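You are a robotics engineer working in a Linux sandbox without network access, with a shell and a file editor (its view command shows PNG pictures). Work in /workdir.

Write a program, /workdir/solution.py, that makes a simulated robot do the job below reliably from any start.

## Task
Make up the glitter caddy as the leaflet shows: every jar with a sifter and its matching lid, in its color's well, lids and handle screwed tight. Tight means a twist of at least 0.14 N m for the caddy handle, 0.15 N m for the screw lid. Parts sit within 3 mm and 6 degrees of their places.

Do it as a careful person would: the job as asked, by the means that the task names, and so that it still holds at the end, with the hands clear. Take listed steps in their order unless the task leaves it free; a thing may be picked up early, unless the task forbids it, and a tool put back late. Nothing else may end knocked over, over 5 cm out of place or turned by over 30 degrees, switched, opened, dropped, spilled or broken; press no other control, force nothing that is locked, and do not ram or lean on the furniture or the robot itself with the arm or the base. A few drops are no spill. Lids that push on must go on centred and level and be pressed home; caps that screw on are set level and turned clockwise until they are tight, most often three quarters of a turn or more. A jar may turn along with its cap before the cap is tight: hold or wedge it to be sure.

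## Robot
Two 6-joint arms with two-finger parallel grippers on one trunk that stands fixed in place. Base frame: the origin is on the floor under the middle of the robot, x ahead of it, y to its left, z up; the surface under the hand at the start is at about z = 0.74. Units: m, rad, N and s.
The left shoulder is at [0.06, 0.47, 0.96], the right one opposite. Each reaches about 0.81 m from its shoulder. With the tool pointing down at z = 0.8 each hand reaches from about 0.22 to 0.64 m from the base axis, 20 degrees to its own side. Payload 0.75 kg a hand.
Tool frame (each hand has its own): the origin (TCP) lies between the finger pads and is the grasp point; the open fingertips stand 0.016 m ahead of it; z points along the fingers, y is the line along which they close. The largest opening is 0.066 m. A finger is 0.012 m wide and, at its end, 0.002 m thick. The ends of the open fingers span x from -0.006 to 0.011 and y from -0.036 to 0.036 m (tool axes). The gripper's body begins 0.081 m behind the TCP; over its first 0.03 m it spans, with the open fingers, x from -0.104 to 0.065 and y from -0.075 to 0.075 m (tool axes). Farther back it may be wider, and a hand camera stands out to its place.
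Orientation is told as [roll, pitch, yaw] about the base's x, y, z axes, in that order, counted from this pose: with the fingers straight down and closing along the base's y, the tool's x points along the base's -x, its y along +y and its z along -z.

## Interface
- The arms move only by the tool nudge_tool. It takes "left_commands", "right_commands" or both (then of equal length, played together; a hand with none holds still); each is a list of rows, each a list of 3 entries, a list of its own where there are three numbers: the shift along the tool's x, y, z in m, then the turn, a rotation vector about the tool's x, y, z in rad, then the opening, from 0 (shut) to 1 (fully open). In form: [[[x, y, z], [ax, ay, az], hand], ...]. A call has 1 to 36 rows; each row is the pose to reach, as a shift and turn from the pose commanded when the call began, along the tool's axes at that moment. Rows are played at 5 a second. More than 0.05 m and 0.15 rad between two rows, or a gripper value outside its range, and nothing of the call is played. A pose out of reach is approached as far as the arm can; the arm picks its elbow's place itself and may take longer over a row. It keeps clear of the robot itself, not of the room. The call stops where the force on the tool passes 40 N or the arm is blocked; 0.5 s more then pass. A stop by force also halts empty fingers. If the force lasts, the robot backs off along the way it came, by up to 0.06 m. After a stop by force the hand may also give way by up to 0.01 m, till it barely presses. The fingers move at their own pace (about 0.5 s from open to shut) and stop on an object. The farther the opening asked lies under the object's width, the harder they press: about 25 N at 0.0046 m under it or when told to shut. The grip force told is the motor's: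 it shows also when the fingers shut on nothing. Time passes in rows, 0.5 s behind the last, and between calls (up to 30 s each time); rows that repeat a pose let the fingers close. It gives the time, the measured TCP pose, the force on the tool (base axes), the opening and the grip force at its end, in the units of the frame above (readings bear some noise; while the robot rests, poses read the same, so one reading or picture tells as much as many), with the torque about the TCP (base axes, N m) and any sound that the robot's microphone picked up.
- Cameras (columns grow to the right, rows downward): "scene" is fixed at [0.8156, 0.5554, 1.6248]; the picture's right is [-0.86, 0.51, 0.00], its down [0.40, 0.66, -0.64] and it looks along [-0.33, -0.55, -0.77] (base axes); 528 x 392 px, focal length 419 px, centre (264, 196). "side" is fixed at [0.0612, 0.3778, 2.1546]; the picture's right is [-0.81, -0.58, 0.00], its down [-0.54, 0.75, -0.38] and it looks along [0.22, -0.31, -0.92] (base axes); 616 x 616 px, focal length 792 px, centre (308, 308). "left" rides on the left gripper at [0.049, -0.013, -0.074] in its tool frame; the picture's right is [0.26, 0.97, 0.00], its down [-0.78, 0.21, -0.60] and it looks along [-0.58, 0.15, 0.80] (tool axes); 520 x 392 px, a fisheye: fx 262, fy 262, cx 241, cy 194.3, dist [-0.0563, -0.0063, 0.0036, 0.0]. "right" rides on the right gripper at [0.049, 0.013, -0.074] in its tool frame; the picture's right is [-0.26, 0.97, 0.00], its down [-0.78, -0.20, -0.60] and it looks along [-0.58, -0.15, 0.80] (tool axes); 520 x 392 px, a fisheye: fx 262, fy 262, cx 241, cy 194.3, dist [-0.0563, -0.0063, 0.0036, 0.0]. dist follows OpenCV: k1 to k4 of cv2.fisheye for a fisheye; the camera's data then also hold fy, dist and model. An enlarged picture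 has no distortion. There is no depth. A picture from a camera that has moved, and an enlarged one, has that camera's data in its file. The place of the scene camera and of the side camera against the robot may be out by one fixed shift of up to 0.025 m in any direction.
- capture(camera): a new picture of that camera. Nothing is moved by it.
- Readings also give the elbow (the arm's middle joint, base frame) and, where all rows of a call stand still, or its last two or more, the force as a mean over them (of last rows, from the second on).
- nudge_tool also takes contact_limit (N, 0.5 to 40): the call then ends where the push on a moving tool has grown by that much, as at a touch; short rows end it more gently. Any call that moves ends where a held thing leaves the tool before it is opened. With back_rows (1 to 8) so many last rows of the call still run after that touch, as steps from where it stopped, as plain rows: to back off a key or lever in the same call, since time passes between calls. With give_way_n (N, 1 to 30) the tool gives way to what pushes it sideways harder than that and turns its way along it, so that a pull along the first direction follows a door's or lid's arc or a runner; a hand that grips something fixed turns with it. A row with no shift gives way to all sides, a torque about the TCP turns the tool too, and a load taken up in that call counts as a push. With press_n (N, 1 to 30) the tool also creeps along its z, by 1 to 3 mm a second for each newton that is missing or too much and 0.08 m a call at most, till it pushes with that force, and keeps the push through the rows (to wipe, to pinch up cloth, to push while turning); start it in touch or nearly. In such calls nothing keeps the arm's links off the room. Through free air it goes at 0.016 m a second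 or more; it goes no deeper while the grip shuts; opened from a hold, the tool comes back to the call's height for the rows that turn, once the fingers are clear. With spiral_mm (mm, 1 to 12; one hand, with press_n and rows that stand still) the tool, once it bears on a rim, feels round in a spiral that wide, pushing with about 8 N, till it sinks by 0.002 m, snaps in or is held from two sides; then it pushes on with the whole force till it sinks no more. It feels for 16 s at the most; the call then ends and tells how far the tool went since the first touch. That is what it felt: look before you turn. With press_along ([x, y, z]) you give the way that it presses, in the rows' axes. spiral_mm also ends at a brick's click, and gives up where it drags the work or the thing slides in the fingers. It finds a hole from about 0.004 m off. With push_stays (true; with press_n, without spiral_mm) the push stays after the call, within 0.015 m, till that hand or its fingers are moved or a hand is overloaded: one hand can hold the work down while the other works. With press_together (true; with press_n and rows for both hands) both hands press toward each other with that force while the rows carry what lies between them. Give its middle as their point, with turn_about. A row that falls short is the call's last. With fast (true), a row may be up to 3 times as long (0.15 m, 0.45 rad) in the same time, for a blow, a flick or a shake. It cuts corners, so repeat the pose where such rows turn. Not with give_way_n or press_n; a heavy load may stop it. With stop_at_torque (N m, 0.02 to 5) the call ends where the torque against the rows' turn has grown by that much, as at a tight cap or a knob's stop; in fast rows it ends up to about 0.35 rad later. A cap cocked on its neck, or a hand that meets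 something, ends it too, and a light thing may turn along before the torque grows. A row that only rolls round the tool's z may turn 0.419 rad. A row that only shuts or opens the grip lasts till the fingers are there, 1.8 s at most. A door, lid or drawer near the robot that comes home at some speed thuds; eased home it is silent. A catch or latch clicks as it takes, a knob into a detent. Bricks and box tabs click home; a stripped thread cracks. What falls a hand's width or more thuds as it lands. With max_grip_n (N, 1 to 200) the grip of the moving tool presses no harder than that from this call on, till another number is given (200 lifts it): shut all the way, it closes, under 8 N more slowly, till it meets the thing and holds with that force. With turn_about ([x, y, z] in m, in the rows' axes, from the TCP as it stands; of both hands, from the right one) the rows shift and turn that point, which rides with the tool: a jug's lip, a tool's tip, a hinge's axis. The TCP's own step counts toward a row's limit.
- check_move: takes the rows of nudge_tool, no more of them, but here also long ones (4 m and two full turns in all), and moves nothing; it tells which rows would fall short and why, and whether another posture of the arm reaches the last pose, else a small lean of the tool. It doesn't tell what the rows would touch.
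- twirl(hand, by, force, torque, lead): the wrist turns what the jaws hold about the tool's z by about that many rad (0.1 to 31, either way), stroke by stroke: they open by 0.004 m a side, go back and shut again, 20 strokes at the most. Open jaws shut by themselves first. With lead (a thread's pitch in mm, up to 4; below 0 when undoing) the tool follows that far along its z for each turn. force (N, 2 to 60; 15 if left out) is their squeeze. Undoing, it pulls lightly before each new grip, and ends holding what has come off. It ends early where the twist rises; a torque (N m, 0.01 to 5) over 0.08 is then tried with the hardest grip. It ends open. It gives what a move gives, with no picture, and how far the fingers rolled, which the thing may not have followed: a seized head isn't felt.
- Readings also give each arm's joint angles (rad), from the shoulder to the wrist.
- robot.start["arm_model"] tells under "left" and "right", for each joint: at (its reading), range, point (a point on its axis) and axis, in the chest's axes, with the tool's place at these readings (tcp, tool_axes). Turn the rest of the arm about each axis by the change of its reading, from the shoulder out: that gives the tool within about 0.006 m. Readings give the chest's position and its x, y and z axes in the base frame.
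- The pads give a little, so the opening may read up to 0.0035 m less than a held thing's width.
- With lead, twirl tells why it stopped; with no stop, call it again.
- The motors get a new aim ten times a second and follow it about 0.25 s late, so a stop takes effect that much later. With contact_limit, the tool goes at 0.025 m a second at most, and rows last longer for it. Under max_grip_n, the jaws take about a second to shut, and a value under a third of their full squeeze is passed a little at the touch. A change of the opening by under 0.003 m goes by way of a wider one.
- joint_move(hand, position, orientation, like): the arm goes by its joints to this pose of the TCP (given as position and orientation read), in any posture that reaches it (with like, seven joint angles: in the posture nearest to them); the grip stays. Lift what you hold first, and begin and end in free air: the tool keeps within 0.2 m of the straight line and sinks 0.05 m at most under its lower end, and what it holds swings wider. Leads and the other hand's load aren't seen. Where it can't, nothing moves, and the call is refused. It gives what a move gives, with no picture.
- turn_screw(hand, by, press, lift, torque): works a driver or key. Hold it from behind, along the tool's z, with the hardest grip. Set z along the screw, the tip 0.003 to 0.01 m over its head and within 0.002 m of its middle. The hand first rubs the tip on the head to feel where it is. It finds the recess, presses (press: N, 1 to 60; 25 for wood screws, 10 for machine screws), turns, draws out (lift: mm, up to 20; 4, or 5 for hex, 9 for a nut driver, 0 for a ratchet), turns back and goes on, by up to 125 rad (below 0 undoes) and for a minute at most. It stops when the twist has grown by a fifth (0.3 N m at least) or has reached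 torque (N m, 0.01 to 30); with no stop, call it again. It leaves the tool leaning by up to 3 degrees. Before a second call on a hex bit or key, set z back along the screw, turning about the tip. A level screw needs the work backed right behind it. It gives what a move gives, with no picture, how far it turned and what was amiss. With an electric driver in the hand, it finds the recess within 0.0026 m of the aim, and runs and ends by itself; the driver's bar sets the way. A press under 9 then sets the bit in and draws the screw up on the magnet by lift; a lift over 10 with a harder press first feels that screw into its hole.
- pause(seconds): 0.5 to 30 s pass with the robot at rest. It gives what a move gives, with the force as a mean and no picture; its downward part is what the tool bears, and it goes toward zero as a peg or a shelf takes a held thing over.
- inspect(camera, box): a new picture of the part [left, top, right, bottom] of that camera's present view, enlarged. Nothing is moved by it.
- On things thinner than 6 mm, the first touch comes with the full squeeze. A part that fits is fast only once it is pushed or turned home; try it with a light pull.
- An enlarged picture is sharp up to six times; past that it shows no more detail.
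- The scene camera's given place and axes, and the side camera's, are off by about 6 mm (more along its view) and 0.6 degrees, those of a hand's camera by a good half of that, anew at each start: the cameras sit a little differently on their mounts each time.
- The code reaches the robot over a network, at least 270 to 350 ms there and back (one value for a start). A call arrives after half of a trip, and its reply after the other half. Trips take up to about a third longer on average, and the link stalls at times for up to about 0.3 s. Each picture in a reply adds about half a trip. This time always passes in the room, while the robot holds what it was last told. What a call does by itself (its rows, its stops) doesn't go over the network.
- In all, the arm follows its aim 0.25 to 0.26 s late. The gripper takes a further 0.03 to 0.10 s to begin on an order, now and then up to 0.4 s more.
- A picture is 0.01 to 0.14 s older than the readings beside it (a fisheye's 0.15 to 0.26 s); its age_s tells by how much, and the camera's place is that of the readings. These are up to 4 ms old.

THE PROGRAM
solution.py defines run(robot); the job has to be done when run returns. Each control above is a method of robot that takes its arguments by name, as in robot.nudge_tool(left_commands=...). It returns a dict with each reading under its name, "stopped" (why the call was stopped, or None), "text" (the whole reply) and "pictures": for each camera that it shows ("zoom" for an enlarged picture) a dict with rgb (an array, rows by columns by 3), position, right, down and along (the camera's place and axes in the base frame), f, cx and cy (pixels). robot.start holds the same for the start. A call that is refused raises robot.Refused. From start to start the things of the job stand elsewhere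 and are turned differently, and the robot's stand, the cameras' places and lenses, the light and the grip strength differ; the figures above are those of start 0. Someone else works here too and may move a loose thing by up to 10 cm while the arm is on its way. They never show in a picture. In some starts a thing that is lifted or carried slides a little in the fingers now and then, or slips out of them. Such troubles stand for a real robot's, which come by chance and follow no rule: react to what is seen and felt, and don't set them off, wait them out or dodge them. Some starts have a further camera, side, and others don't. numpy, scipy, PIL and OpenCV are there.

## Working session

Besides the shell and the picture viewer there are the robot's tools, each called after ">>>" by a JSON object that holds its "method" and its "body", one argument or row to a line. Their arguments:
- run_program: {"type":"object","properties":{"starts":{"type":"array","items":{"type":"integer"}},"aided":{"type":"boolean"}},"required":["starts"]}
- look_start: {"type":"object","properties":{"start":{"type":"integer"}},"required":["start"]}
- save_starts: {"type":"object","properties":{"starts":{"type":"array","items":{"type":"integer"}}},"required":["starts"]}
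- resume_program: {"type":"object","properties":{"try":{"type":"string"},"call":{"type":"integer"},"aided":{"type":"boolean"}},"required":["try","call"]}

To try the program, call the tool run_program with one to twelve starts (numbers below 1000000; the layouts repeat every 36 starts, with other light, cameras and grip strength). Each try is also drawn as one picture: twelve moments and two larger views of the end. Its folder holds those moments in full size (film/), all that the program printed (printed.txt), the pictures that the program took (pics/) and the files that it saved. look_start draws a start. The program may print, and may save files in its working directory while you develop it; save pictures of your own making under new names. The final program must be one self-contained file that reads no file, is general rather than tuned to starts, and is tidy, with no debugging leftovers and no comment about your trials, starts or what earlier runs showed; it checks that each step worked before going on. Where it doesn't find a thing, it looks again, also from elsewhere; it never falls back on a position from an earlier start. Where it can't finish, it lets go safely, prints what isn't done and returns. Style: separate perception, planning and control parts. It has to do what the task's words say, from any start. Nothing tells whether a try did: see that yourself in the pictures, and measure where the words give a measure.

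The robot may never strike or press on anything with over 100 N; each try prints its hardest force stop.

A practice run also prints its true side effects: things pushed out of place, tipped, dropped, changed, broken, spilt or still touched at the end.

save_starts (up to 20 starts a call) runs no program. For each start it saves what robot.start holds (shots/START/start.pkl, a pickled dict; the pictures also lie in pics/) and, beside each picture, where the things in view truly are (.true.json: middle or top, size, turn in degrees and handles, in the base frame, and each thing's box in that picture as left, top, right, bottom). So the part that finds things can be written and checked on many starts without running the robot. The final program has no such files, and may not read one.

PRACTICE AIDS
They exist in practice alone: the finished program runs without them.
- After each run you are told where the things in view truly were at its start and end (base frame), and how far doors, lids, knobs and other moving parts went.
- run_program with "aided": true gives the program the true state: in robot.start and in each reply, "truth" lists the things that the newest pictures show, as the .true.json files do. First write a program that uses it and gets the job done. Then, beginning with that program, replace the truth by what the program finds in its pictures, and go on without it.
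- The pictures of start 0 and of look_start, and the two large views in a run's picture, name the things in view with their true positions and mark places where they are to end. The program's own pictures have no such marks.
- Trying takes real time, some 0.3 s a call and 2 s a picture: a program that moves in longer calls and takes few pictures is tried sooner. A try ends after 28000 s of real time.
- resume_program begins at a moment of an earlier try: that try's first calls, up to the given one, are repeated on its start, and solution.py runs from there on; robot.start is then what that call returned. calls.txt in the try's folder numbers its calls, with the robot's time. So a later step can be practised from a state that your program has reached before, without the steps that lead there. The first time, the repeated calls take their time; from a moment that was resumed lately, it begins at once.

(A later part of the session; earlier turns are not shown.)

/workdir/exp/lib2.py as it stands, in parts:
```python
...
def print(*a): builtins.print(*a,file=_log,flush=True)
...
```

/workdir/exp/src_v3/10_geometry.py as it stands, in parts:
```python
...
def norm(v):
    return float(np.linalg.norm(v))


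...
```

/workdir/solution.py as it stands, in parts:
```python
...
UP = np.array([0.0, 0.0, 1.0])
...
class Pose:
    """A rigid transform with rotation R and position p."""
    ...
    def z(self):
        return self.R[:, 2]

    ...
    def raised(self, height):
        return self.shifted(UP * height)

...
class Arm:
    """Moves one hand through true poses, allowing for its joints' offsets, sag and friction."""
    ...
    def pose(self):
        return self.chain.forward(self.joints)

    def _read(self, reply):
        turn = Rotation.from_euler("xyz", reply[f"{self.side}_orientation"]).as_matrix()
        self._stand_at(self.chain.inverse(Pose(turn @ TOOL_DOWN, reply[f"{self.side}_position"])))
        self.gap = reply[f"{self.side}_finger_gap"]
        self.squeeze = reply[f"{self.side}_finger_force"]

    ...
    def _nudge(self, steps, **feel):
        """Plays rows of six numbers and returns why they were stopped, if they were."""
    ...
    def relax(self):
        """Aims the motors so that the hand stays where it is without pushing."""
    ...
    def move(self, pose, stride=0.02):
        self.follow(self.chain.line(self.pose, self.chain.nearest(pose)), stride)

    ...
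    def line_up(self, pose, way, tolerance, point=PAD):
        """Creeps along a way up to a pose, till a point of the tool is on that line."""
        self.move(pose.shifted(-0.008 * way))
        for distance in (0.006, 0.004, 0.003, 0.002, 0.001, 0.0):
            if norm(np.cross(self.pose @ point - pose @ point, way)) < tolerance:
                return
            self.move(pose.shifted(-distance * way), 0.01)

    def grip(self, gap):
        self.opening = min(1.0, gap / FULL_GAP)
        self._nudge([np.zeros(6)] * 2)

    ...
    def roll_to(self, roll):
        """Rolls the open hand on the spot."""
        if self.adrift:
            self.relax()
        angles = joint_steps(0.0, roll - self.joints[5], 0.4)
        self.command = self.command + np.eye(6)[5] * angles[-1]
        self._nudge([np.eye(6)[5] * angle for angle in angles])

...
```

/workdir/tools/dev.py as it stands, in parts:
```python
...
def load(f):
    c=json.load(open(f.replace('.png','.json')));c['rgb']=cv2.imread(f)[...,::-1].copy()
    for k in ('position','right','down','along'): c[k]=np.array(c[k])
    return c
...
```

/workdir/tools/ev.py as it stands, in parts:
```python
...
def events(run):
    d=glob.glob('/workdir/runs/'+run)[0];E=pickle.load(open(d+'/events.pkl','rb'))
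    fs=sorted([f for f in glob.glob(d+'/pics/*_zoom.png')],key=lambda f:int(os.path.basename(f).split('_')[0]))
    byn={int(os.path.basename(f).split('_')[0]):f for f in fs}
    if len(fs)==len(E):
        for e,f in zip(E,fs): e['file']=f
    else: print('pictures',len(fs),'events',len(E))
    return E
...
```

```bash
cd /workdir && awk '/PICK t747/,/SETBACK #730/' runs/029_start4/log.txt | grep -v "^  #.*\(nudge r [0-9]* *t\|joint\|zoom\)" | grep -v lined | cut -c1-230
```

```text
PICK t747 blue lid for the blue well [ 499.9 -314.1  760.4] ax[0. 0.] right cost 0.0/0.1 slant 0 gap 64 seat
  #408 nudge l 20  t753 [ 360.1  472.  1014.4] q6 -0.00 F [ 4 -1  3] Tz -0.02 gap 46.5/0  
 spot sup 0.89 vis 0.76 [ 500.2 -313.7  759. ] ax[ 0.1 -0.1] TRUE d[-0.1 -0.2 -0. ] tilt 0 yaw 6.0
 hold sup 0.95 vis 0.53 grip pt [-2.4  0.3  6.8] ax [-0.4  0.1] [ 498.1 -314.3  814.4] ax[0.1 0.3] TRUE d[-0.1  0.4  0.6] tilt 1 yaw 6.0
 hold sup 0.98 vis 0.56 grip pt [-2.8  0.3  6.8] ax [1.4 0.2] [416.  -52.1 846.1] ax[-1.7 -0.5] TRUE d[ 0.4 -0.7 -0.1] tilt 0 yaw -174.0
 caddy sup 0.89 vis 0.66 step [ 0.2  0.4 -0.1 -0. ] TRUE d[ 0.8  0.4 -1.   0.4]
 centre sifter sup 0.93 vis 1.00 off seat [-0.  -2.1  0. ] TRUE d[-1.2 -0.4 -1. ] tilt 0 yaw 143.0
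 inserted [ 0.5 -0.9  5.5] TRUE d[0.2 0.5 0.5] tilt 13 yaw -177.0
  #431 nudge r 36 {'press': 4.0, 'stop_': 0.12} t797 [440.  -46.7 821.4] q6 2.12 F [-8 -8  4] Tz 0.05 gap 43.4/20  
 measure lid sup 0.82 vis 0.77 [ 0.1 -0.3  1.8] ax[-0.6 -0.1] TRUE d[-1.3 -0.2 -0.7] tilt 0 yaw -82.0
  #439 nudge r 36 {'press': 4.0, 'stop_': 0.12} t817 [441.3 -49.6 821.4] q6 2.10 F [ 6  6 10] Tz 0.06 gap 43.7/20  
 measure lid sup 0.86 vis 0.80 [ 2.  -0.9 -0.7] ax[-0.6  0. ] TRUE d[-1.2 -0.6 -0.2] tilt 0 yaw 11.0
  #448 nudge r 36 {'press': 11.5, 'stop_': 0.18} t841 [443.4 -48.7 821.3] q6 -0.96 F [-9 -9 11] Tz 0.10 gap 44.2/20  
 measure lid sup 0.85 vis 0.87 [ 2.4  1.  -0.6] ax[-0.6  0.3] TRUE d[-0.6 -0.5 -0.3] tilt 0 yaw -81.0
  #456 nudge r 36 {'press': 11.5, 'stop_': 0.18} t857 [445.6 -48.1 821.6] q6 -1.96 F [8 8 5] Tz -0.06 gap 43.7/21 stopped in row 18 (right hand): the torque grew by the amount asked; the commanded pose is now the measured one 
 caddy sup 0.86 vis 0.58 step [-0.9 -0.7 -0.  -0.2] TRUE d[ 0.6  0.3 -1.  -0.4]
 measure lid sup 0.92 vis 0.92 [ 2.1  0.7 -1.5] ax[-1.   0.3] TRUE d[-1.3 -0.8  0.5] tilt 0 yaw -114.0
PICK t862 purple lid for the purple well [ 391.6 -449.8  759.6] ax[0. 0.] right cost 0.0/0.0 slant 0 gap 64 seat
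 spot sup 0.87 vis 0.80 [ 391.4 -449.7  758.8] ax[-0.1 -0.1] 
 hold sup 0.91 vis 0.55 grip pt [0.  0.2 5.4] ax [-0.4 -0.1] [ 387.7 -449.2  815.5] ax[ 0.3 -0.2] 
 hold sup 0.92 vis 0.46 grip pt [-0.   0.2  4.9] ax [ 1.4 -0.6] [349.2 -37.6 846.2] ax[-1.8  0.4] 
 caddy sup 0.87 vis 0.78 step [ 0.2 -0.2 -0.   0. ] TRUE d[ 0.4  0.5 -0.9 -0.4]
 centre sifter sup 0.97 vis 1.00 off seat [ 0.2 -0.5  0. ] TRUE d[-0.9 -0.4 -0.9] tilt 0 yaw -33.0
 hold sup 0.93 vis 0.47 grip pt [-0.2  0.2  4.6] ax [ 2.8 -0.6] [347.4 -35.7 840.9] ax[-0.9  0.4] 
 caddy sup 0.87 vis 0.75 step [-0.2  0.   0.  -0. ] TRUE d[ 0.6  0.4 -1.  -0.3]
 centre sifter sup 0.91 vis 0.96 off seat [-0.2 -1.2  0. ] TRUE d[-0.7 -0.7 -1. ] tilt 0 yaw -34.0
 inserted [-0.2  0.1  4.7] 
  #491 nudge r 36 {'press': 4.0, 'stop_': 0.12} t924 [371.9 -31.  820.1] q6 2.21 F [1 1 6] Tz 0.03 gap 43.4/21  
 measure lid sup 0.81 vis 0.84 [-0.5  0.9  0.9] ax[-0.2  0.3] 
  #500 nudge r 36 {'press': 4.0, 'stop_': 0.12} t946 [372.5 -34.5 820.2] q6 2.13 F [-4 -6  5] Tz 0.05 gap 43.4/21  
 measure lid sup 0.80 vis 0.80 [ 0.6 -0.4 -1.2] ax[-0.6 -0.2] 
  #509 nudge r 36 {'press': 11.33, 'stop_': 0.18} t971 [372.5 -30.3 819.1] q6 -0.95 F [-3 -5 12] Tz 0.12 gap 43.4/21  
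 measure lid sup 0.83 vis 0.79 [ 1.7  1.5 -1. ] ax[-1.  0.] 
  #518 nudge r 36 {'press': 11.61, 'stop_': 0.18} t994 [372.5 -28.8 818.3] q6 -0.97 F [-4 -6 14] Tz 0.13 gap 43.4/21  
 measure lid sup 0.86 vis 0.73 [ 1.4  2.3 -1.1] ax[-1.  0.] 
  #529 nudge r 36 {'press': 11.72, 'stop_': 0.18} t1010 [373.5 -29.5 822. ] q6 -2.47 F [1 3 3] Tz -0.07 gap 43.4/21 stopped in row 8 (right hand): the torque grew by the amount asked; the commanded pose is now the measured one 
 caddy sup 0.87 vis 0.46 step [ 0.2 -0.4 -0.  -0.3] TRUE d[ 1.4  0.8 -0.9 -0. ]
 measure lid sup 0.81 vis 0.91 [ 1.8  2.  -1.5] ax[-0.3  0.1] 
PICK t1015 green lid for the green well [ 310.8 -386.4  760.5] ax[0. 0.] right cost 0.0/0.0 slant 0 gap 64 seat
 spot sup 0.92 vis 0.78 [ 310.6 -386.1  758.7] ax[-0.  0.] TRUE d[ 0.1 -0.8  0.3] tilt 0 yaw -180.0
 hold sup 0.77 vis 0.61 grip pt [-1.   0.1  5.7] ax [-0.8  0.3] [ 306.9 -387.9  815.2] ax[0.1 0.3] TRUE d[-0.1  0.   0.8] tilt 2 yaw 180.0
 hold sup 0.95 vis 0.61 grip pt [-0.9  0.1  5.6] ax [-0.1  0.3] [ 422.3 -126.3  845.9] ax[-0.5  0.3] TRUE d[-0.2 -0.3  0.1] tilt 1 yaw 0.0
 caddy sup 0.89 vis 0.70 step [ 0.1 -0.  -0.  -0. ] TRUE d[ 1.3  0.8 -0.9  0. ]
 centre sifter sup 0.93 vis 1.00 off seat [0.4 0.5 0. ] TRUE d[-1.1 -0.7 -0.9] tilt 0 yaw -64.0
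 inserted [0.5 0.2 3.1] TRUE d[-0.1 -0.4 -0. ] tilt 2 yaw 0.0
  #550 nudge r 36 {'press': 4.0, 'stop_': 0.12} t1056 [ 446.4 -121.   820. ] q6 2.02 F [-4 -4  8] Tz 0.07 gap 43.4/21  
 measure lid sup 0.84 vis 0.82 [0.2 0.6 1.2] ax[-0.6  0.5] TRUE d[-0.8  0.3 -0.1] tilt 0 yaw 94.0
  #559 nudge r 36 {'press': 4.0, 'stop_': 0.12} t1078 [ 447.7 -122.   822.7] q6 2.08 F [-4 -3  8] Tz 0.09 gap 44.0/21  
 measure lid sup 0.81 vis 0.88 [ 1.4 -0.7 -1. ] ax[-0.4  0.6] TRUE d[-0.  -0.4  0. ] tilt 0 yaw -171.0
  #568 nudge r 36 {'press': 11.33, 'stop_': 0.18} t1102 [ 448.4 -120.5  821.4] q6 -0.96 F [-6 -4 13] Tz 0.10 gap 44.5/21  
 measure lid sup 0.82 vis 0.87 [ 2.   1.3 -0.6] ax[-0.5  0.4] TRUE d[-0.6  0.6 -0.3] tilt 0 yaw 98.0
  #577 nudge r 36 {'press': 11.55, 'stop_': 0.18} t1125 [ 448.7 -120.2  821.5] q6 -0.95 F [-3 -4 14] Tz 0.17 gap 44.5/21  
 measure lid sup 0.84 vis 0.84 [ 1.5  2.1 -0.9] ax[-0.6  0.5] TRUE d[-0.2 -0.2  0. ] tilt 0 yaw 8.0
  #586 nudge r 36 {'press': 11.17, 'stop_': 0.18} t1148 [ 448.4 -119.3  821.5] q6 -0.95 F [-6 -4 13] Tz 0.13 gap 44.5/21  
 measure lid sup 0.83 vis 0.86 [ 1.3  2.3 -0.9] ax[-0.4  0.6] TRUE d[ 0.1 -0.4 -0. ] tilt 0 yaw -82.0
  #597 nudge r 36 {'press': 11.61, 'stop_': 0.18} t1172 [ 448.3 -118.4  818.8] q6 -0.96 F [-1  0 13] Tz 0.08 gap 44.5/21  
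 measure lid sup 0.84 vis 0.82 [ 1.6  2.5 -1. ] ax[-0.4  0.6] TRUE d[-0.2  0.4  0.1] tilt 0 yaw -172.0
  #606 nudge r 36 {'press': 11.38, 'stop_': 0.18} t1197 [ 449.1 -119.7  820.5] q6 -0.96 F [-1 -1 14] Tz 0.20 gap 44.5/21  
SETBACK #608 the lid for the green well didn't get tight sup 0.84 vis 0.82
 caddy sup 0.81 vis 1.00 step [-1.2 -1.4 -0.   0.2] TRUE d[ 0.4  0.4 -0.9 -0.2]
 measure lid sup 0.86 vis 0.92 [ 1.   1.1 -1.3] ax[-0.8  0.2] TRUE d[-0.9  0.1  0.4] tilt 0 yaw 99.0
  #624 nudge r 36 {'press': 4.0, 'stop_': 0.12} t1237 [ 449.8 -120.6  822.1] q6 2.02 F [-3 -3  6] Tz 0.11 gap 44.2/21  
 measure lid sup 0.81 vis 0.85 [ 1.4 -0.9 -0.8] ax[-0.4  0.5] TRUE d[-0.3  0.1 -0.1] tilt 0 yaw -167.0
  #633 nudge r 36 {'press': 11.55, 'stop_': 0.18} t1262 [ 450.3 -121.3  816.8] q6 -1.12 F [-2 -2  3] Tz -0.10 gap 43.4/19 stopped in row 34 (right hand): the torque grew by the amount asked; the commanded pose is now the measured 
 caddy sup 0.84 vis 0.63 step [-0.1  0.3 -0.  -0.1] TRUE d[ 0.5  0.  -0.9 -0.1]
 measure lid sup 0.87 vis 0.92 [ 1.2  2.3 -1.8] ax[0.1 0.1] TRUE d[-0.2 -0.7  0.9] tilt 0 yaw 121.0
  # loose pink lid 0.93 vis 2.9 [ 638.7 -359.9  755.1] ax[12.1  0.3]
ROUND pink lid [ 638.7 -359.9  755.1] ax[12.1  0.3] TRUE d[-0.1  0.4 -0.1] tilt 12 yaw -110.0
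PICK t1277 pink lid for the pink well [ 638.7 -359.9  755.1] ax[12.1  0.3] right cost 0.0/1.8 slant 20 gap 64 [ 579. -363.  759.] ax[0. 0.]
 spot sup 0.87 vis 1.00 [ 638.6 -359.7  755.4] ax[12.2  0.2] TRUE d[-0.1  0.2 -0.4] tilt 12 yaw -110.0
 hold sup 0.89 vis 0.71 grip pt [1.8 0.1 8.1] ax [22.6 -0. ] [ 635.7 -360.6  813. ] ax[14.9  0.5] TRUE d[-0.1  0.1 -1. ] tilt 13 yaw -110.0
 hold sup 0.97 vis 0.71 grip pt [1.3 0.  9.2] ax [20.9 -0.2] [ 583.6 -364.7  804.2] ax[ 0.9 -0.9] TRUE d[-0.  -0.3 -0.2] tilt 2 yaw 9.0
 spot sup 0.93 vis 0.80 [ 578.3 -363.8  760. ] ax[-0.6  1.4] TRUE d[ 0.2  0.7 -1. ] tilt 0 yaw 10.0
PICK t1304 pink lid for the pink well [ 578.3 -363.8  760. ] ax[-0.6  1.4] right cost 0.0/0.0 slant 0 gap 64 seat
 spot sup 0.89 vis 0.76 [ 578.1 -363.2  759.2] ax[-0.1  0.7] TRUE d[ 0.4  0.1 -0.2] tilt 0 yaw 10.0
 hold sup 0.91 vis 0.58 grip pt [1.7 0.2 7.6] ax [ 0.7 -0.2] [ 574.9 -364.3  815.5] ax[1.2 0.7] TRUE d[-0.4  0.2 -0.5] tilt 1 yaw 9.0
 hold sup 0.87 vis 0.59 grip pt [1.6 0.2 7.3] ax [ 2.1 -0.5] [313.  -94.2 849. ] ax[-1.4 -0.6] TRUE d[-0.2 -0.6 -0. ] tilt 1 yaw -171.0
 caddy sup 0.80 vis 0.51 step [-0.5  0.  -0.  -0. ] TRUE d[ 0.9  0.  -0.8 -0.1]
 centre sifter sup 0.95 vis 1.00 off seat [-0.6  1.9  0. ] TRUE d[-0.8 -0.  -0.8] tilt 0 yaw 68.0
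 inserted [0.5 0.7 3.9] TRUE d[-0.8 -0.8 -0.7] tilt 2 yaw -171.0
  #675 nudge r 36 {'press': 4.0, 'stop_': 0.12} t1346 [335.9 -90.8 822.4] q6 2.19 F [2 4 7] Tz 0.02 gap 44.5/21  
 measure lid sup 0.71 vis 0.77 [-0.   2.7  1.3] ax[-0.4 -0.1] TRUE d[-1.3 -0.8 -0.2] tilt 0 yaw -76.0
  #683 nudge r 36 {'press': 4.0, 'stop_': 0.12} t1371 [335.4 -90.8 823.2] q6 2.13 F [ 0 -2  7] Tz 0.09 gap 44.0/21  
 measure lid sup 0.74 vis 0.83 [ 1.5  0.9 -1.1] ax[-0.4  0. ] TRUE d[0.2 0.1 0.3] tilt 0 yaw 18.0
  #692 nudge r 36 {'press': 11.44, 'stop_': 0.18} t1396 [335.2 -89.4 820.9] q6 -0.96 F [-2 -2 14] Tz 0.14 gap 44.5/21  
 measure lid sup 0.76 vis 0.78 [ 0.9  2.8 -0.9] ax[-0.4  0. ] TRUE d[-0.3 -0.8  0. ] tilt 0 yaw -74.0
  #701 nudge r 36 {'press': 11.77, 'stop_': 0.18} t1421 [334.9 -88.5 818. ] q6 -0.95 F [-6 -8 14] Tz 0.13 gap 44.5/21  
 measure lid sup 0.76 vis 0.75 [ 1.   3.4 -0.3] ax[-0.8  0.1] TRUE d[-0.4 -0.5 -0.5] tilt 0 yaw -164.0
  #710 nudge r 36 {'press': 11.55, 'stop_': 0.18} t1444 [335.  -88.9 821.7] q6 -0.95 F [-1  0 16] Tz 0.17 gap 44.0/20  
 measure lid sup 0.77 vis 0.81 [ 1.1  3.7 -0.4] ax[-0.7  0.2] TRUE d[-1.5  0.2 -0.4] tilt 0 yaw 104.0
  #719 nudge r 36 {'press': 11.55, 'stop_': 0.18} t1467 [335.8 -89.1 821.6] q6 -0.96 F [-1 -2 14] Tz 0.20 gap 43.7/21  
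 measure lid sup 0.76 vis 0.80 [ 0.8  4.3 -0.5] ax[-0.6  0.2] TRUE d[-0.2 -0.3 -0.3] tilt 0 yaw 13.0
  #728 nudge r 36 {'press': 11.33, 'stop_': 0.18} t1492 [335.6 -87.4 821.3] q6 -0.95 F [-4 -4 14] Tz 0.15 gap 43.7/21  
SETBACK #730 the lid for the pink well didn't get tight sup 0.76 vis 0.80
```

```bash
cd /workdir && cat tools/ev.py; cat tools/ed.py; cat tools/pick.py; cat > tools/relyaw.py <<'E'
import pickle,sys,numpy as np
ev=pickle.load(open(f'runs/{sys.argv[1]}/events.pkl','rb'))
names=['pink','gold','green','blue']
out={c:[] for c in names}
for e in ev:
    T=e['truth']
    jars=[t for t in T if 'jar' in t['name']]; lids=[t for t in T if 'lid' in t['name']]
    for l in lids:
        for j in jars:
            d=np.array(l['centre'])-j['centre']
            if np.linalg.norm(d[:2])<.004 and d[2]<.036:
                key=tuple(np.round(np.array(j['centre'][:2])/0.04).astype(int))
                o=out.setdefault(key,[]); v=((l['yaw']-j['yaw'])%360,round(d[2]*1000,1),j['yaw'])
                if not o or o[-1][1:]!=v: o.append((e['n'],)+v)
for k,o in out.items():
    if o: print(k,' '.join('#%d:%.0f/%.1f/%.0f'%x for x in o))
print(ev[-1]['truth'][-1])
E
python tools/relyaw.py 029_start4; python tools/relyaw.py 029_start23; grep "gap 4[34].*/[0-9][0-9]" runs/029_start23/log.txt | tail -1
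```

```text
exec(open('/workdir/tools/data.py').read())
def P_(r): return None if r is None else Pose(*r)
def events(run):
    d=glob.glob('/workdir/runs/'+run)[0];E=pickle.load(open(d+'/events.pkl','rb'))
    fs=sorted([f for f in glob.glob(d+'/pics/*_zoom.png')],key=lambda f:int(os.path.basename(f).split('_')[0]))
    byn={int(os.path.basename(f).split('_')[0]):f for f in fs}
    if len(fs)==len(E):
        for e,f in zip(E,fs): e['file']=f
    else: print('pictures',len(fs),'events',len(E))
    return E
def state(e):
    v=view_(load(e['file']),P_(e['cam']),e['cast']);v.fingers=P_(e['tool'])@finger_skins(e['gap']);W=World();W.caddy=P_(e['caddy'])
    for p,(r,pl,w) in zip(W.parts,e['parts']): p.pose,p.placed,p.well=P_(r),pl,w
    return v,W
def sub(f,a,b):
    f='/workdir/'+f;s=open(f).read(); assert s.count(a)>=1,(f,a); open(f,'w').write(s.replace(a,b,1))
def between(f,a,b,new):
    f='/workdir/'+f;s=open(f).read();i=s.index(a);j=s.index(b,i+1) if b else len(s);open(f,'w').write(s[:i]+new+s[j:])
exec(open('/workdir/tools/ev.py').read())
E=events(sys.argv[1]);size=int(sys.argv[2]);ims=[]
for n in map(int,sys.argv[3:]):
    e=min(E,key=lambda e:abs(e['n']-n));v,W=state(e);im=(255*(bgr(v,size/520)/255)**.75).astype(np.uint8);cv2.putText(im,'%d %s'%(e['n'],e['who'][-1]),(2,12),0,.45,(0,255,255));ims.append(im)
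mont(ims,'view/a.png',min(len(ims),1530//size))
(np.int64(11), np.int64(-1)) #435:273/31.0/5 #443:15/29.0/-4 #452:4/29.0/-85 #460:4/29.0/-118 #495:3/29.0/-117 #513:4/29.0/-118 #533:3/29.0/-118 #563:4/29.0/-118 #705:3/29.0/-118 #723:4/29.0/-119 #768:3/29.0/-119 #777:4/29.0/-120 #831:3/29.0/-120 #840:4/29.0/-121 #985:5/29.0/-122 #1030:4/29.0/-122
(np.int64(11), np.int64(-3)) #554:322/31.0/132 #563:111/29.0/78 #572:108/29.0/-10 #581:106/29.0/-98 #590:105/29.0/173 #601:105/29.0/83 #610:105/29.0/-6 #628:105/29.0/88 #637:104/29.0/17 #679:105/29.0/17 #687:104/29.0/17 #723:105/29.0/16 #759:104/29.0/16 #777:105/29.0/15 #822:104/29.0/15 #831:105/29.0/14 #945:104/29.0/14 #976:105/29.0/13
(np.int64(8), np.int64(-2)) #679:10/31.0/-86 #687:169/29.0/-151 #696:164/29.0/122 #705:163/29.0/33 #714:162/29.0/-58 #723:162/29.0/-149 #732:161/29.0/120 #750:162/29.0/-146 #759:161/29.0/124 #768:161/29.0/32 #777:161/29.0/-59 #786:160/29.0/-149 #795:161/29.0/119 #813:161/29.0/-146 #822:160/29.0/124 #831:161/29.0/32 #840:161/29.0/-32 #898:160/29.0/-32 #1030:161/29.0/-33 #1073:160/29.0/-32 #1119:161/29.0/-32
(np.int64(9), np.int64(-4)) #862:314/31.0/-140 #871:75/29.0/-167 #880:69/29.0/109 #889:69/29.0/19 #898:68/29.0/-71 #909:67/29.0/-159 #918:66/29.0/111 #936:67/29.0/-155 #945:67/29.0/114 #958:67/29.0/23 #967:66/29.0/-67 #976:66/29.0/-157 #985:66/29.0/112 #1004:65/29.0/-153 #1017:66/29.0/-165 #1073:65/29.0/-164 #1082:66/29.0/-164 #1091:65/29.0/-164 #1100:66/29.0/-164
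{'name': 'screw lid', 'centre': [0.45, -0.08, 0.799], 'size': [0.046, 0.046, 0.022], 'yaw': -107.0, 'tilt': 63, 'foot_top_z': [0.767, 0.832]}
(np.int64(11), np.int64(-1)) #375:289/33.0/40 #383:36/31.0/28 #392:305/30.0/26 #401:216/29.0/24 #412:193/29.0/20 #492:192/29.0/20 #694:193/29.0/17 #715:193/29.0/18
(np.int64(12), np.int64(-3)) #436:214/31.0/-138 #444:20/29.0/151 #453:19/29.0/148 #529:18/29.0/148 #538:19/29.0/148 #575:18/29.0/148 #694:18/29.0/146 #715:19/29.0/146
(np.int64(9), np.int64(-2)) #475:116/31.0/-82 #483:277/29.0/-149 #492:275/29.0/-166 #529:274/29.0/-166 #547:275/29.0/-166 #575:274/29.0/-166 #694:274/29.0/-168 #715:275/29.0/-168
(np.int64(9), np.int64(-4)) #575:175/31.0/-55 #584:279/29.0/-64 #593:274/29.0/-76
(np.int64(9), np.int64(-3)) #694:274/29.0/-78
{'name': 'screw lid', 'centre': [0.37, -0.138, 0.811], 'size': [0.046, 0.046, 0.022], 'yaw': -164.0, 'tilt': 0, 'foot_top_z': [0.8, 0.822]}
  #590 joint r 0  t1125 [ 368.8 -142.4  822.8] q6 -2.31 F [0 0 2] Tz 0.00 gap 43.2/32  
```

```bash
cd /workdir && ls exp; tail -40 exp/e10.py; sed -n '/#546 /,/#570 /p' runs/029_start4/log.txt | cut -c1-200; grep CAL runs/029_start4/log.txt; sed -n '555,565p' runs/029_start4/calls.txt | cut -c1-200
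```

```text
e1.py
e10.py
e2.py
e3.py
e4.py
e5.py
e6.py
e7.py
e8.py
e9.py
lib.py
lib2.py
s18.py
src_old
src_v1
src_v2
src_v3

def run(robot):
    np.set_printoptions(precision=1, suppress=True, linewidth=200)
    job=Job(robot);f=open('log.txt','w')
    job.hands.park(job.hands.arms['left']);arm=job.hands.arms['right']
    R=tool_axes(0.8)
    def watch(tag,goal):
        L=[arm.pose.p];Q=[arm.motors]
        for i in range(5): arm._read(robot.pause(seconds=0.5));L.append(arm.pose.p);Q.append(arm.motors)
        print(tag,'final err',(L[-1]-goal.p)*1000,'dist to final',np.linalg.norm(np.array(L[:-1])-L[-1],axis=1)*1000,'waist',(np.array(Q)[:-1,0]-Q[-1][0])*500,file=f,flush=True)
    A=Pose(R,[.42,-.1,.93]);B=Pose(tool_axes(0),[.5,-.45,.93])
    for k in range(2):
        arm.swing(arm.chain.inverse(B));watch('swing B',B)
        arm.swing(arm.chain.inverse(A));watch('swing A',A)
        for d in([0,0,-.03],[-.02,.02,-.03],[-.021,.021,-.032],[-.02,.02,-.034],[-.019,.021,-.036],[-.02,.02,-.038],[-.02,.02,.02]):
            G=A.shifted(d);arm.move(G,.02 if k else .01);watch(str(d),G)
    r=robot.inspect(camera='right',box=[100,100,300,300]);print(list(r),r['text'][:300],file=f)
  #546 nudge r 4  t1041 [ 446.1 -123.3  851. ] q6 -2.61 F [-8 -7  0] Tz 0.00 gap 43.4/21  
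  #547 nudge r 2  t1043 [ 447.9 -121.5  849.2] q6 -2.61 F [-5 -4  0] Tz 0.00 gap 43.4/21  
 lined [0.1 0.1 7.7]
  #548 nudge r 6  t1045 [ 447.6 -121.7  835.7] q6 -2.61 F [1 2 2] Tz 0.00 gap 43.4/21  
  #549 nudge r 5  t1046 [ 448.  -121.8  822.7] q6 -2.61 F [3 2 6] Tz -0.01 gap 43.4/21  
 inserted [0.5 0.2 3.1] TRUE d[-0.1 -0.4 -0. ] tilt 2 yaw 0.0
  #550 nudge r 36 {'press': 4.0, 'stop_': 0.12} t1056 [ 446.4 -121.   820. ] q6 2.02 F [-4 -4  8] Tz 0.07 gap 43.4/21  
  #551 joint r 0  t1057 [ 446.7 -120.7  819.9] q6 2.02 F [5 5 2] Tz 0.00 gap 43.4/22  
  #552 nudge r 2  t1059 [ 446.6 -120.7  819.9] q6 2.02 F [ 5  5 -1] Tz 0.02 gap 56.3/0  
  #553 nudge r 12  t1062 [ 446.4 -122.1  818.3] q6 -2.54 F [ 1 -1 -1] Tz 0.01 gap 56.3/0  
  #554 zoom ['tighten', '_take_anew']
 measure lid sup 0.84 vis 0.82 [0.2 0.6 1.2] ax[-0.6  0.5] TRUE d[-0.8  0.3 -0.1] tilt 0 yaw 94.0
  #555 nudge r 4  t1064 [ 443.9 -123.6  829.7] q6 -2.55 F [ 0  0 -4] Tz 0.05 gap 56.3/0  
  #556 nudge r 3  t1066 [ 447.6 -121.6  833.1] q6 -2.54 F [-3 -2 -1] Tz -0.02 gap 56.3/0  
 lined [0.7 0.2 7.9]
  #557 nudge r 5  t1068 [ 447.6 -121.   825. ] q6 -2.54 F [2 2 2] Tz 0.04 gap 56.3/0  
  #558 nudge r 2  t1070 [ 447.4 -121.   824.6] q6 -2.55 F [-1  0  4] Tz 0.01 gap 44.2/21  
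  #559 nudge r 36 {'press': 4.0, 'stop_': 0.12} t1078 [ 447.7 -122.   822.7] q6 2.08 F [-4 -3  8] Tz 0.09 gap 44.0/21  
  #560 joint r 0  t1080 [ 447.4 -122.2  822.7] q6 2.09 F [-3 -2 -1] Tz 0.01 gap 44.0/21  
  #561 nudge r 2  t1081 [ 447.7 -121.8  822.6] q6 2.08 F [5 5 0] Tz -0.03 gap 56.0/0  
  #562 nudge r 12  t1084 [ 447.8 -122.3  822.5] q6 -2.53 F [0 0 0] Tz -0.05 gap 56.0/0  
  #563 zoom ['tighten', '_take_anew']
 measure lid sup 0.81 vis 0.88 [ 1.4 -0.7 -1. ] ax[-0.4  0.6] TRUE d[-0.  -0.4  0. ] tilt 0 yaw -171.0
  #564 nudge r 3  t1086 [ 445.3 -125.5  826.7] q6 -2.54 F [ 0  0 -5] Tz -0.02 gap 56.0/0  
  #565 nudge r 3  t1088 [ 448.7 -122.8  830.8] q6 -2.54 F [-1  0 -5] Tz 0.05 gap 56.0/0  
 lined [0.6 0.2 7.8]
  #566 nudge r 5  t1090 [ 447.9 -122.9  822.3] q6 -2.54 F [2 2 3] Tz -0.03 gap 56.0/0  
  #567 nudge r 2  t1092 [ 447.9 -123.2  822. ] q6 -2.54 F [0 0 5] Tz 0.04 gap 44.5/21  
  #568 nudge r 36 {'press': 11.33, 'stop_': 0.18} t1102 [ 448.4 -120.5  821.4] q6 -0.96 F [-6 -4 13] Tz 0.10 gap 44.5/21  
  #569 joint r 0  t1103 [ 448.4 -120.5  821.4] q6 -0.95 F [-2 -2  0] Tz -0.04 gap 44.5/21  
  #570 nudge r 2  t1104 [ 448.4 -120.5  821.4] q6 -0.96 F [ 6  4 -1] Tz 0.02 gap 55.7/0  
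CAL [ 512.6 -113.5  770.3] ax[0. 0.] misses [0.3 0.1 0.3 0.2 0.3 0.4 0.3 0.1 0.2 0.2 0.2 0.1] [ 0.   0.  -0.1  1.2 -1.7 -3.4 -2.1  0.9  3.4 -0.2  0.1  0. ] [ 0.5 -0.3  0.5  0.3 -0.1  0.5 -1.8 -2.4  0.5 -0.1 -0.1 -0. ]
555 1064.3 s nudge_tool
556 1065.8 s nudge_tool
557 1067.6 s nudge_tool
558 1069.5 s nudge_tool
559 1078.4 s nudge_tool
560 1079.5 s joint_move
561 1081.0 s nudge_tool
562 1084.2 s nudge_tool
563 1084.5 s inspect
564 1086.2 s nudge_tool
565 1087.7 s nudge_tool
```

```bash
cd /workdir && grep "press" runs/029_start23/log.txt | cut -c1-190; grep "press" runs/027_start90/log.txt | cut -c1-190
```

```text
  #371 nudge r 31 {'press': 4.0, 'stop_': 0.12} t664 [436.6 -51.1 825.4] q6 2.70 F [-9 -8  6] Tz 0.05 gap 43.2/32  
  #379 nudge r 36 {'press': 4.0, 'stop_': 0.12} t685 [439.8 -55.3 821.7] q6 2.01 F [-3 -4  7] Tz 0.01 gap 43.5/32  
  #388 nudge r 36 {'press': 16.0, 'stop_': 0.18} t706 [439.9 -51.6 819.4] q6 -0.98 F [-7 -8 18] Tz 0.04 gap 43.2/33  
  #397 nudge r 36 {'press': 16.0, 'stop_': 0.18} t726 [440.3 -50.8 821.8] q6 -0.99 F [-3 -3 20] Tz 0.07 gap 43.2/34  
  #408 nudge r 36 {'press': 16.0, 'stop_': 0.18} t744 [441.2 -51.1 820.7] q6 -2.09 F [-8 -8 -2] Tz -0.02 gap 43.2/32 stopped in row 16 (right hand): the torque grew by the amount asked; the 
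  #432 nudge r 36 {'press': 4.0, 'stop_': 0.12} t795 [ 483.2 -111.7  824.4] q6 2.18 F [2 1 6] Tz 0.01 gap 43.2/32  
  #440 nudge r 36 {'press': 4.0, 'stop_': 0.12} t816 [ 481.4 -111.   824.8] q6 2.06 F [-2 -2  4] Tz 0.07 gap 43.7/32  
  #449 nudge r 36 {'press': 16.0, 'stop_': 0.18} t832 [ 484.1 -110.7  824.6] q6 -2.50 F [-4 -4  2] Tz -0.05 gap 43.2/33 stopped in row 7 (right hand): the torque grew by the amount asked; th
  #471 nudge r 36 {'press': 4.0, 'stop_': 0.12} t879 [370.9 -70.7 825.7] q6 2.13 F [-2  0  6] Tz 0.05 gap 43.2/33  
  #479 nudge r 36 {'press': 4.0, 'stop_': 0.12} t899 [370.3 -72.3 823.5] q6 2.07 F [2 1 7] Tz 0.07 gap 43.2/33  
  #488 nudge r 36 {'press': 16.0, 'stop_': 0.18} t917 [371.2 -70.4 822.4] q6 -2.23 F [-2 -3  2] Tz -0.07 gap 43.2/33 stopped in row 12 (right hand): the torque grew by the amount asked; the 
  #525 nudge r 36 {'press': 4.0, 'stop_': 0.12} t990 [ 435.9 -168.4  822.8] q6 2.17 F [ 4  2 12] Tz 0.03 gap 43.2/32  
  #534 nudge r 36 {'press': 4.0, 'stop_': 0.12} t1013 [ 436.5 -169.6  822.6] q6 2.06 F [1 0 6] Tz 0.05 gap 43.2/33  
  #543 nudge r 36 {'press': 16.0, 'stop_': 0.18} t1029 [ 437.6 -167.9  822.7] q6 -2.40 F [0 0 4] Tz -0.01 gap 43.2/33 stopped in row 9 (right hand): the torque grew by the amount asked; the 
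  #571 nudge r 36 {'press': 4.0, 'stop_': 0.12} t1086 [ 367.6 -144.5  823.3] q6 2.05 F [-5 -3  6] Tz 0.01 gap 43.2/32  
  #580 nudge r 36 {'press': 4.0, 'stop_': 0.12} t1107 [ 367.9 -144.7  822.1] q6 2.05 F [ 0 -1  6] Tz 0.04 gap 43.2/33  
  #589 nudge r 36 {'press': 16.0, 'stop_': 0.18} t1124 [ 368.8 -142.4  822.7] q6 -2.31 F [-1 -1  5] Tz -0.03 gap 43.2/33 stopped in row 11 (right hand): the torque grew by the amount asked; 
  #669 nudge r 36 {'press': 4.0, 'stop_': 0.12} t1283 [ 418.3 -110.1  880.6] q6 2.04 F [-3 -2  7] Tz 0.06 gap 32.1/32  
  #678 nudge r 36 {'press': 4.0, 'stop_': 0.12} t1305 [ 418.8 -109.9  881.5] q6 2.04 F [1 1 6] Tz 0.07 gap 32.1/33  
  #690 nudge r 36 {'press': 4.0, 'stop_': 0.12} t1333 [ 417.9 -104.2  881.4] q6 2.04 F [-2 -1  2] Tz 0.03 gap 31.6/33  
  #699 nudge r 36 {'press': 4.0, 'stop_': 0.12} t1358 [ 419.6 -107.3  876.6] q6 2.05 F [1 1 8] Tz 0.08 gap 32.1/33  
  #711 nudge r 36 {'press': 4.0, 'stop_': 0.12} t1378 [ 419.6 -106.2  880.2] q6 -2.22 F [-5 -5 -1] Tz -0.28 gap 31.9/34 stopped in row 8 (right hand): the torque grew by the amount asked; th
  #720 nudge r 36 {'press': 4.0, 'stop_': 0.18} t1390 [ 418.4 -106.2  877.4] q6 -2.55 F [-4 -3 -2] Tz -0.22 gap 32.1/33 stopped in row 7 (right hand): the torque grew by the amount asked; th
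  #323 nudge r 36 {'press': 4.0, 'stop_': 0.12} t570 [402.7 -17.3 823.6] q6 2.20 F [ -7 -11   5] Tz 0.03 gap 43.3/24  
  #331 nudge r 36 {'press': 4.0, 'stop_': 0.12} t595 [401.9 -20.3 820.1] q6 2.11 F [-2 -3  9] Tz 0.10 gap 43.4/27  
  #340 nudge r 36 {'press': 14.58, 'stop_': 0.18} t610 [405.9 -18.2 823.1] q6 -2.47 F [-2 -2  3] Tz -0.04 gap 43.3/26 stopped in row 7 (right hand): the torque grew by the amount asked; the 
  #365 nudge r 36 {'press': 4.0, 'stop_': 0.12} t665 [442.5 -78.2 822.7] q6 2.09 F [-6 -5  4] Tz 0.04 gap 43.5/27  
  #374 nudge r 36 {'press': 4.0, 'stop_': 0.12} t690 [444.5 -80.4 820.7] q6 2.10 F [-4 -5  6] Tz 0.05 gap 43.1/27  
  #382 nudge r 36 {'press': 14.58, 'stop_': 0.18} t704 [445.5 -77.8 822. ] q6 -2.45 F [-2  1  4] Tz -0.02 gap 43.4/27 stopped in row 7 (right hand): the torque grew by the amount asked; the 
  #404 nudge r 36 {'press': 4.0, 'stop_': 0.12} t752 [332.5 -39.2 821. ] q6 2.03 F [-4 -8  6] Tz 0.00 gap 43.3/27  
  #412 nudge r 36 {'press': 4.0, 'stop_': 0.12} t776 [331.4 -41.4 821.3] q6 2.12 F [1 0 9] Tz 0.09 gap 43.8/27  
  #422 nudge r 36 {'press': 14.69, 'stop_': 0.18} t792 [332.9 -39.7 819.7] q6 -2.45 F [ 0 -2  5] Tz -0.03 gap 44.0/26 stopped in row 7 (right hand): the torque grew by the amount asked; the 
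  #446 nudge r 36 {'press': 4.0, 'stop_': 0.12} t849 [ 399.8 -137.3  822.5] q6 2.07 F [-2 -1  7] Tz 0.01 gap 43.3/27  
  #456 nudge r 36 {'press': 4.0, 'stop_': 0.12} t874 [ 400.5 -137.4  820.7] q6 2.10 F [-1 -2  5] Tz 0.15 gap 43.5/27  
  #465 nudge r 36 {'press': 14.96, 'stop_': 0.18} t895 [ 401.  -136.8  818.4] q6 -1.73 F [-4 -3  0] Tz -0.04 gap 44.0/26 stopped in row 22 (right hand): the torque grew by the amount asked; 
  #493 nudge r 36 {'press': 4.0, 'stop_': 0.12} t954 [ 331.8 -114.   820.8] q6 2.20 F [-3 -4  5] Tz 0.05 gap 43.3/27  
  #502 nudge r 36 {'press': 4.0, 'stop_': 0.12} t979 [ 332.  -115.5  821. ] q6 2.12 F [1 0 7] Tz 0.11 gap 43.1/27  
  #512 nudge r 36 {'press': 14.79, 'stop_': 0.18} t997 [ 331.9 -113.   821.5] q6 -2.37 F [-1 -1  4] Tz -0.03 gap 43.3/27 stopped in row 9 (right hand): the torque grew by the amount asked; t
  #571 nudge r 36 {'press': 4.0, 'stop_': 0.12} t1098 [382.5 -78.5 878.6] q6 2.17 F [ 1  2 11] Tz 0.05 gap 32.2/27  
  #579 nudge r 36 {'press': 4.0, 'stop_': 0.12} t1121 [381.2 -74.4 883.4] q6 2.11 F [-4 -5  2] Tz 0.00 gap 31.6/27  
  #588 nudge r 36 {'press': 4.0, 'stop_': 0.12} t1144 [381.9 -74.9 876.5] q6 2.10 F [-2 -3  9] Tz 0.03 gap 32.3/27  
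  #597 nudge r 36 {'press': 4.0, 'stop_': 0.12} t1171 [382.8 -75.3 876.2] q6 2.09 F [1 2 6] Tz 0.13 gap 32.2/26  
  #610 nudge r 36 {'press': 4.0, 'stop_': 0.12} t1191 [382.8 -75.1 877.9] q6 -2.36 F [-1 -1  1] Tz -0.19 gap 32.2/27 stopped in row 7 (right hand): the torque grew by the amount asked; the c
  #619 nudge r 36 {'press': 4.0, 'stop_': 0.18} t1203 [382.4 -75.1 878.4] q6 -2.45 F [1 1 1] Tz -0.21 gap 32.3/27 stopped in row 7 (right hand): the torque grew by the amount asked; the comm
```

```bash
cd /workdir && ls shots | tr '\n' ' '; cat > exp/r_head.py <<'E'

import pickle
np.set_printoptions(precision=1, suppress=True, linewidth=200)
_f=open('log.txt','w')
def log(*a): print(*a,file=_f,flush=True)
class Fake:
    def __init__(s,rb,n):
        s.rb=rb;s.Refused=rb.Refused;s.start=pickle.load(open(f'/workdir/shots/{n}/start.pkl','rb'));s.last=rb.start
    def __getattr__(s,name):
        def f(**k):
            r=getattr(s.rb,name)(**k)
            if 'right_position' in r: s.last=r
            if r.get('truth'): s.truth=r['truth']
            return r
        return f
def setup(robot,n,err):
    rb=Fake(robot,n);arm=Arm(rb,'right');arm.eye.errors=np.array(err)/np.r_[[57.3]*6,[1000]*3,[57.3]*3];arm._read(robot.start);return rb,arm
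def show(tag,rb,arm):
    r=rb.last;log(tag,'t%.1f'%r['time_s'],arm.pose.p*1000,'q6 %.3f'%arm.motors[5],'tilt',np.degrees(arm.pose.z[:2]),'F',np.round(r['right_wrist_force']),'T %.2f %.2f %.3f'%tuple(r['right_ft_torque']),'gap %.1f/%.1f'%(arm.gap*1000,arm.squeeze),(r['stopped'] or '')[:70])
def near(rb,name,p): return min([t for t in rb.truth if name in t['name']],key=lambda t:norm(np.array(t['centre'][:2])-p[:2]))
def rel(rb,arm,a='lid',b='jar'):
    rb.inspect(camera='right',box=[150,100,350,300]);l,j=near(rb,a,arm.pose.p),near(rb,b,arm.pose.p);c=near(rb,'base',arm.pose.p)
    log('   REL',(l['yaw']-j['yaw'])%360,b,j['yaw'],j['tilt'],j['centre'],l['centre'],'caddy',c['yaw'],c['centre'])
E
cat > exp/e11.py <<'E'
def run(robot):
    rb,arm=setup(robot,4,[0,0,-0.1,1.2,-1.7,-3.4,-2.1,0.9,3.4,-0.2,0.1,0]);arm.opening=0.0
    rel(rb,arm);show('start',rb,arm);home=arm.pose
    arm._nudge([np.zeros(6)]*4,max_grip_n=200);show('grip200',rb,arm)
    for press in (4,8,11,14,17,20,23):
        ang=np.r_[np.zeros(5),np.arange(1,11)*.04]
        arm._nudge([np.eye(6)[5]*a for a in ang],press_n=press);show('press %d'%press,rb,arm)
        arm.relax();arm.grip(.056);rel(rb,arm);arm.roll_to(-2.55)
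        l=near(rb,'lid',arm.pose.p)
        arm.line_up(home.raised(.001),-UP,.0012);arm.move(home,.01);arm.grip(0);show(' regrip',rb,arm)
    arm.grip(.056)
E
cat src/*.py exp/r_head.py exp/e11.py > solution.py; sed -n '/#443 /,/#448 /p' runs/029_start4/log.txt | cut -c1-200
```

```text
0 1 10 1001 1002 1003 11 113 12 123456 13 14 15 150 16 17 18 19 2 20 20006 20007 21 22 23 24 25 26 27 28 29 3 30 31 32 33 34 35 36 37 38 39 4 40 5 500001 5004 5005 6 7 700002 76 8 9 900003 999999   #443 zoom ['tighten', '_take_anew']
 measure lid sup 0.86 vis 0.80 [ 2.  -0.9 -0.7] ax[-0.6  0. ] TRUE d[-1.2 -0.6 -0.2] tilt 0 yaw 11.0
  #444 nudge r 3  t825 [441.4 -50.6 829.7] q6 -2.54 F [-4 -2 -4] Tz 0.04 gap 55.7/0  
  #445 nudge r 3  t826 [442.6 -49.  829.7] q6 -2.54 F [ 2  3 -1] Tz -0.02 gap 55.7/0  
 lined [0.1 0.9 6.5]
  #446 nudge r 5  t828 [442.7 -49.8 823.4] q6 -2.54 F [2 3 4] Tz 0.00 gap 55.7/0  
  #447 nudge r 2  t830 [442.1 -50.6 822.4] q6 -2.54 F [ -8 -10   3] Tz 0.03 gap 44.2/21  
  #448 nudge r 36 {'press': 11.5, 'stop_': 0.18} t841 [443.4 -48.7 821.3] q6 -0.96 F [-9 -9 11] Tz 0.10 gap 44.2/20  
```

>>> {"method": "resume_program", "body": {
  "try": "029_start4",
  "call": 447,
  "aided": true
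}}

```text
start 4: the program ran to its end; ended at 937 s after 66 calls; force stops 0; side effects: none; picture: runs/030_start4/film.png
truly, at the start (base frame, m): caddy base middle [0.503, -0.119, 0.765], turned 101.0 degrees; sifter middle [0.279, -0.008, 0.753], turned -171.0 degrees; sealed glitter jar middle [0.358, 0.069, 0.776], turned -70.0 degrees; sifter middle [0.275, 0.106, 0.752], turned -93.0 degrees; sealed glitter jar middle [0.542, 0.305, 0.776], turned 28.0 degrees; sifter middle [0.468, 0.205, 0.756], turned 98.0 degrees; sealed glitter jar middle [0.423, 0.383, 0.762], turned -3.0 degrees; sifter middle [0.59, -0.299, 0.756], turned -97.0 degrees; sealed glitter jar middle [0.49, 0.066, 0.776], turned 32.0 degrees; sifter middle [0.316, -0.299, 0.756], turned 103.0 degrees; sealed glitter jar middle [0.262, -0.122, 0.772], turned 58.0 degrees; caddy handle middle [0.609, -0.586, 0.754], turned 177.0 degrees; screw lid middle [0.633, -0.365, 0.755], turned -110.0 degrees; screw lid middle [0.478, -0.493, 0.759], turned -117.0 degrees; screw lid middle [0.305, -0.389, 0.759], turned -180.0 degrees; screw lid middle [0.495, -0.318, 0.759], turned 6.0 degrees
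truly, at the end (base frame, m): caddy base middle [0.386, -0.092, 0.765], turned 93.0 degrees; sifter middle [0.441, -0.052, 0.812], turned -11.0 degrees; sealed glitter jar middle [0.329, -0.095, 0.782], turned -73.0 degrees; sifter middle [0.369, -0.035, 0.812], turned -33.0 degrees; sealed glitter jar middle [0.377, -0.152, 0.782], turned -121.0 degrees; sifter middle [0.329, -0.094, 0.812], turned 68.0 degrees; sealed glitter jar middle [0.444, -0.126, 0.782], turned 155.0 degrees; sifter middle [0.444, -0.125, 0.812], turned -64.0 degrees; sealed glitter jar middle [0.441, -0.053, 0.782], turned -129.0 degrees; sifter middle [0.377, -0.151, 0.812], turned 120.0 degrees; sealed glitter jar middle [0.369, -0.035, 0.782], turned 28.0 degrees; caddy handle middle [0.609, -0.586, 0.754], turned 177.0 degrees; screw lid middle [0.633, -0.365, 0.755], turned -110.0 degrees; screw lid middle [0.478, -0.493, 0.759], turned -117.0 degrees; screw lid middle [0.305, -0.389, 0.759], turned -180.0 degrees; screw lid middle [0.441, -0.053, 0.811], turned -126.0 degrees
```

```bash
cd /workdir; cat runs/030_start4/log.txt
```

```text
   REL 15.0 jar -4.0 0 [0.438, -0.055, 0.782] [0.438, -0.055, 0.811] caddy 94.0 [0.385, -0.094, 0.765]
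start t830.0 [442.6 -51.  822.6] q6 -2.539 tilt [-0.1  0.2] F [-8. -9.  1.] T 0.19 -0.21 0.020 gap 44.2/21.3 
grip200 t832.2 [442.6 -51.  822.6] q6 -2.540 tilt [-0.2  0.2] F [-8. -7.  2.] T 0.15 -0.18 0.010 gap 44.2/20.9 
press 4 t836.1 [444.5 -49.9 822.4] q6 -2.156 tilt [0.2 0.6] F [3. 3. 7.] T -0.20 -0.02 0.090 gap 44.2/21.0 
   REL 8.0 jar -20.0 0 [0.44, -0.053, 0.782] [0.44, -0.053, 0.811] caddy 94.0 [0.385, -0.094, 0.765]
 regrip t845.8 [440.7 -52.4 820.3] q6 -2.540 tilt [-0.3  0. ] F [-3. -2.  3.] T -0.12 0.12 -0.010 gap 44.5/21.3 
press 8 t849.6 [440.9 -48.6 819.8] q6 -2.160 tilt [0.3 0.7] F [-2. -1. 12.] T -0.40 0.08 0.120 gap 44.5/21.0 
   REL 6.0 jar -39.0 0 [0.44, -0.052, 0.782] [0.44, -0.052, 0.811] caddy 94.0 [0.385, -0.094, 0.765]
 regrip t860.5 [442.3 -52.3 820.8] q6 -2.545 tilt [-0.3  0.1] F [0. 0. 5.] T -0.29 0.02 -0.040 gap 43.4/20.9 
press 11 t864.3 [442.8 -48.9 820.8] q6 -2.167 tilt [0.3 0.7] F [-4. -4. 13.] T -0.12 -0.15 0.170 gap 43.4/20.6 
   REL 6.0 jar -58.0 0 [0.44, -0.052, 0.782] [0.44, -0.052, 0.811] caddy 94.0 [0.385, -0.093, 0.765]
 regrip t873.8 [443.8 -50.9 824. ] q6 -2.544 tilt [0.  0.5] F [-7. -9.  4.] T 0.12 -0.21 0.020 gap 44.0/21.1 
press 14 t877.8 [444.  -48.2 823.1] q6 -2.163 tilt [0.6 1. ] F [-6. -6. 15.] T 0.12 -0.11 0.160 gap 43.7/20.0 
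   REL 5.0 jar -81.0 0 [0.44, -0.052, 0.782] [0.44, -0.052, 0.811] caddy 94.0 [0.385, -0.093, 0.765]
 regrip t888.6 [441.8 -50.8 820.5] q6 -2.537 tilt [-0.3  0.3] F [1. 2. 5.] T -0.20 0.20 -0.030 gap 44.5/21.0 
press 17 t892.4 [446.2 -48.6 810.4] q6 -2.147 tilt [0.7 1.2] F [-1. -1. 14.] T -0.20 0.21 0.080 gap 43.4/18.6 
   REL 5.0 jar -90.0 0 [0.44, -0.052, 0.782] [0.44, -0.052, 0.811] caddy 93.0 [0.386, -0.093, 0.765]
 regrip t905.7 [443.3 -50.4 821.3] q6 -2.540 tilt [-0.   0.3] F [-3. -4.  2.] T 0.02 -0.15 -0.030 gap 43.4/21.0 
press 20 t909.5 [444.8 -47.5 820.3] q6 -2.171 tilt [0.9 1.2] F [-4. -4. 21.] T -0.57 0.05 0.260 gap 43.4/20.5 
   REL 4.0 jar -112.0 0 [0.44, -0.051, 0.782] [0.44, -0.051, 0.811] caddy 93.0 [0.386, -0.092, 0.765]
 regrip t920.3 [442.3 -51.3 818.8] q6 -2.535 tilt [ 0. -0.] F [4. 4. 4.] T -0.24 0.19 0.010 gap 44.5/20.8 
press 23 t924.1 [449.3 -48.5 800.3] q6 -2.152 tilt [1.8 1.6] F [ 3.  1. 21.] T -0.37 0.16 0.080 gap 42.6/17.4 
   REL 4.0 jar -130.0 0 [0.441, -0.051, 0.782] [0.441, -0.051, 0.811] caddy 93.0 [0.386, -0.092, 0.765]
 regrip t934.9 [442.7 -50.  824.2] q6 -2.539 tilt [0.2 0.6] F [-3. -4.  5.] T 0.04 -0.11 -0.020 gap 44.2/20.8 
```

```bash
cd /workdir && cat > exp/e11.py <<'E'
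def run(robot):
    rb,arm=setup(robot,4,[0,0,-0.1,1.2,-1.7,-3.4,-2.1,0.9,3.4,-0.2,0.1,0]);arm.opening=0.0
    rel(rb,arm);show('start',rb,arm);home=arm.pose;l0=np.array(near(rb,'lid',arm.pose.p)['centre'])
    arm.relax();arm.grip(.056);arm.move(home.raised(.03));arm.grip(.036)
    for press,tq in ((8,None),(14,None),(20,.2),(20,None),(24,.2),(24,.22),(24,None),(28,.22),(28,None)):
        d=np.array(near(rb,'lid',arm.pose.p)['centre'])-l0
        top=Pose(home.R,[*(home.p+d)[:2],.822+.0165])
        arm.line_up(top.raised(.002),-UP,.0012);arm.move(top,.01);show(' touch',rb,arm)
        ang=np.r_[np.zeros(6),np.arange(1,13)*.04]
        arm._nudge([np.eye(6)[5]*a for a in ang],press_n=press,**({'stop_at_torque':tq} if tq else {}));show('press %d %s'%(press,tq),rb,arm)
        rel(rb,arm)
        arm.move(arm.pose.raised(.012));rel(rb,arm);arm.roll_to(-2.55)
E
cat src/*.py exp/r_head.py exp/e11.py > solution.py
```

```text
(no output)
```

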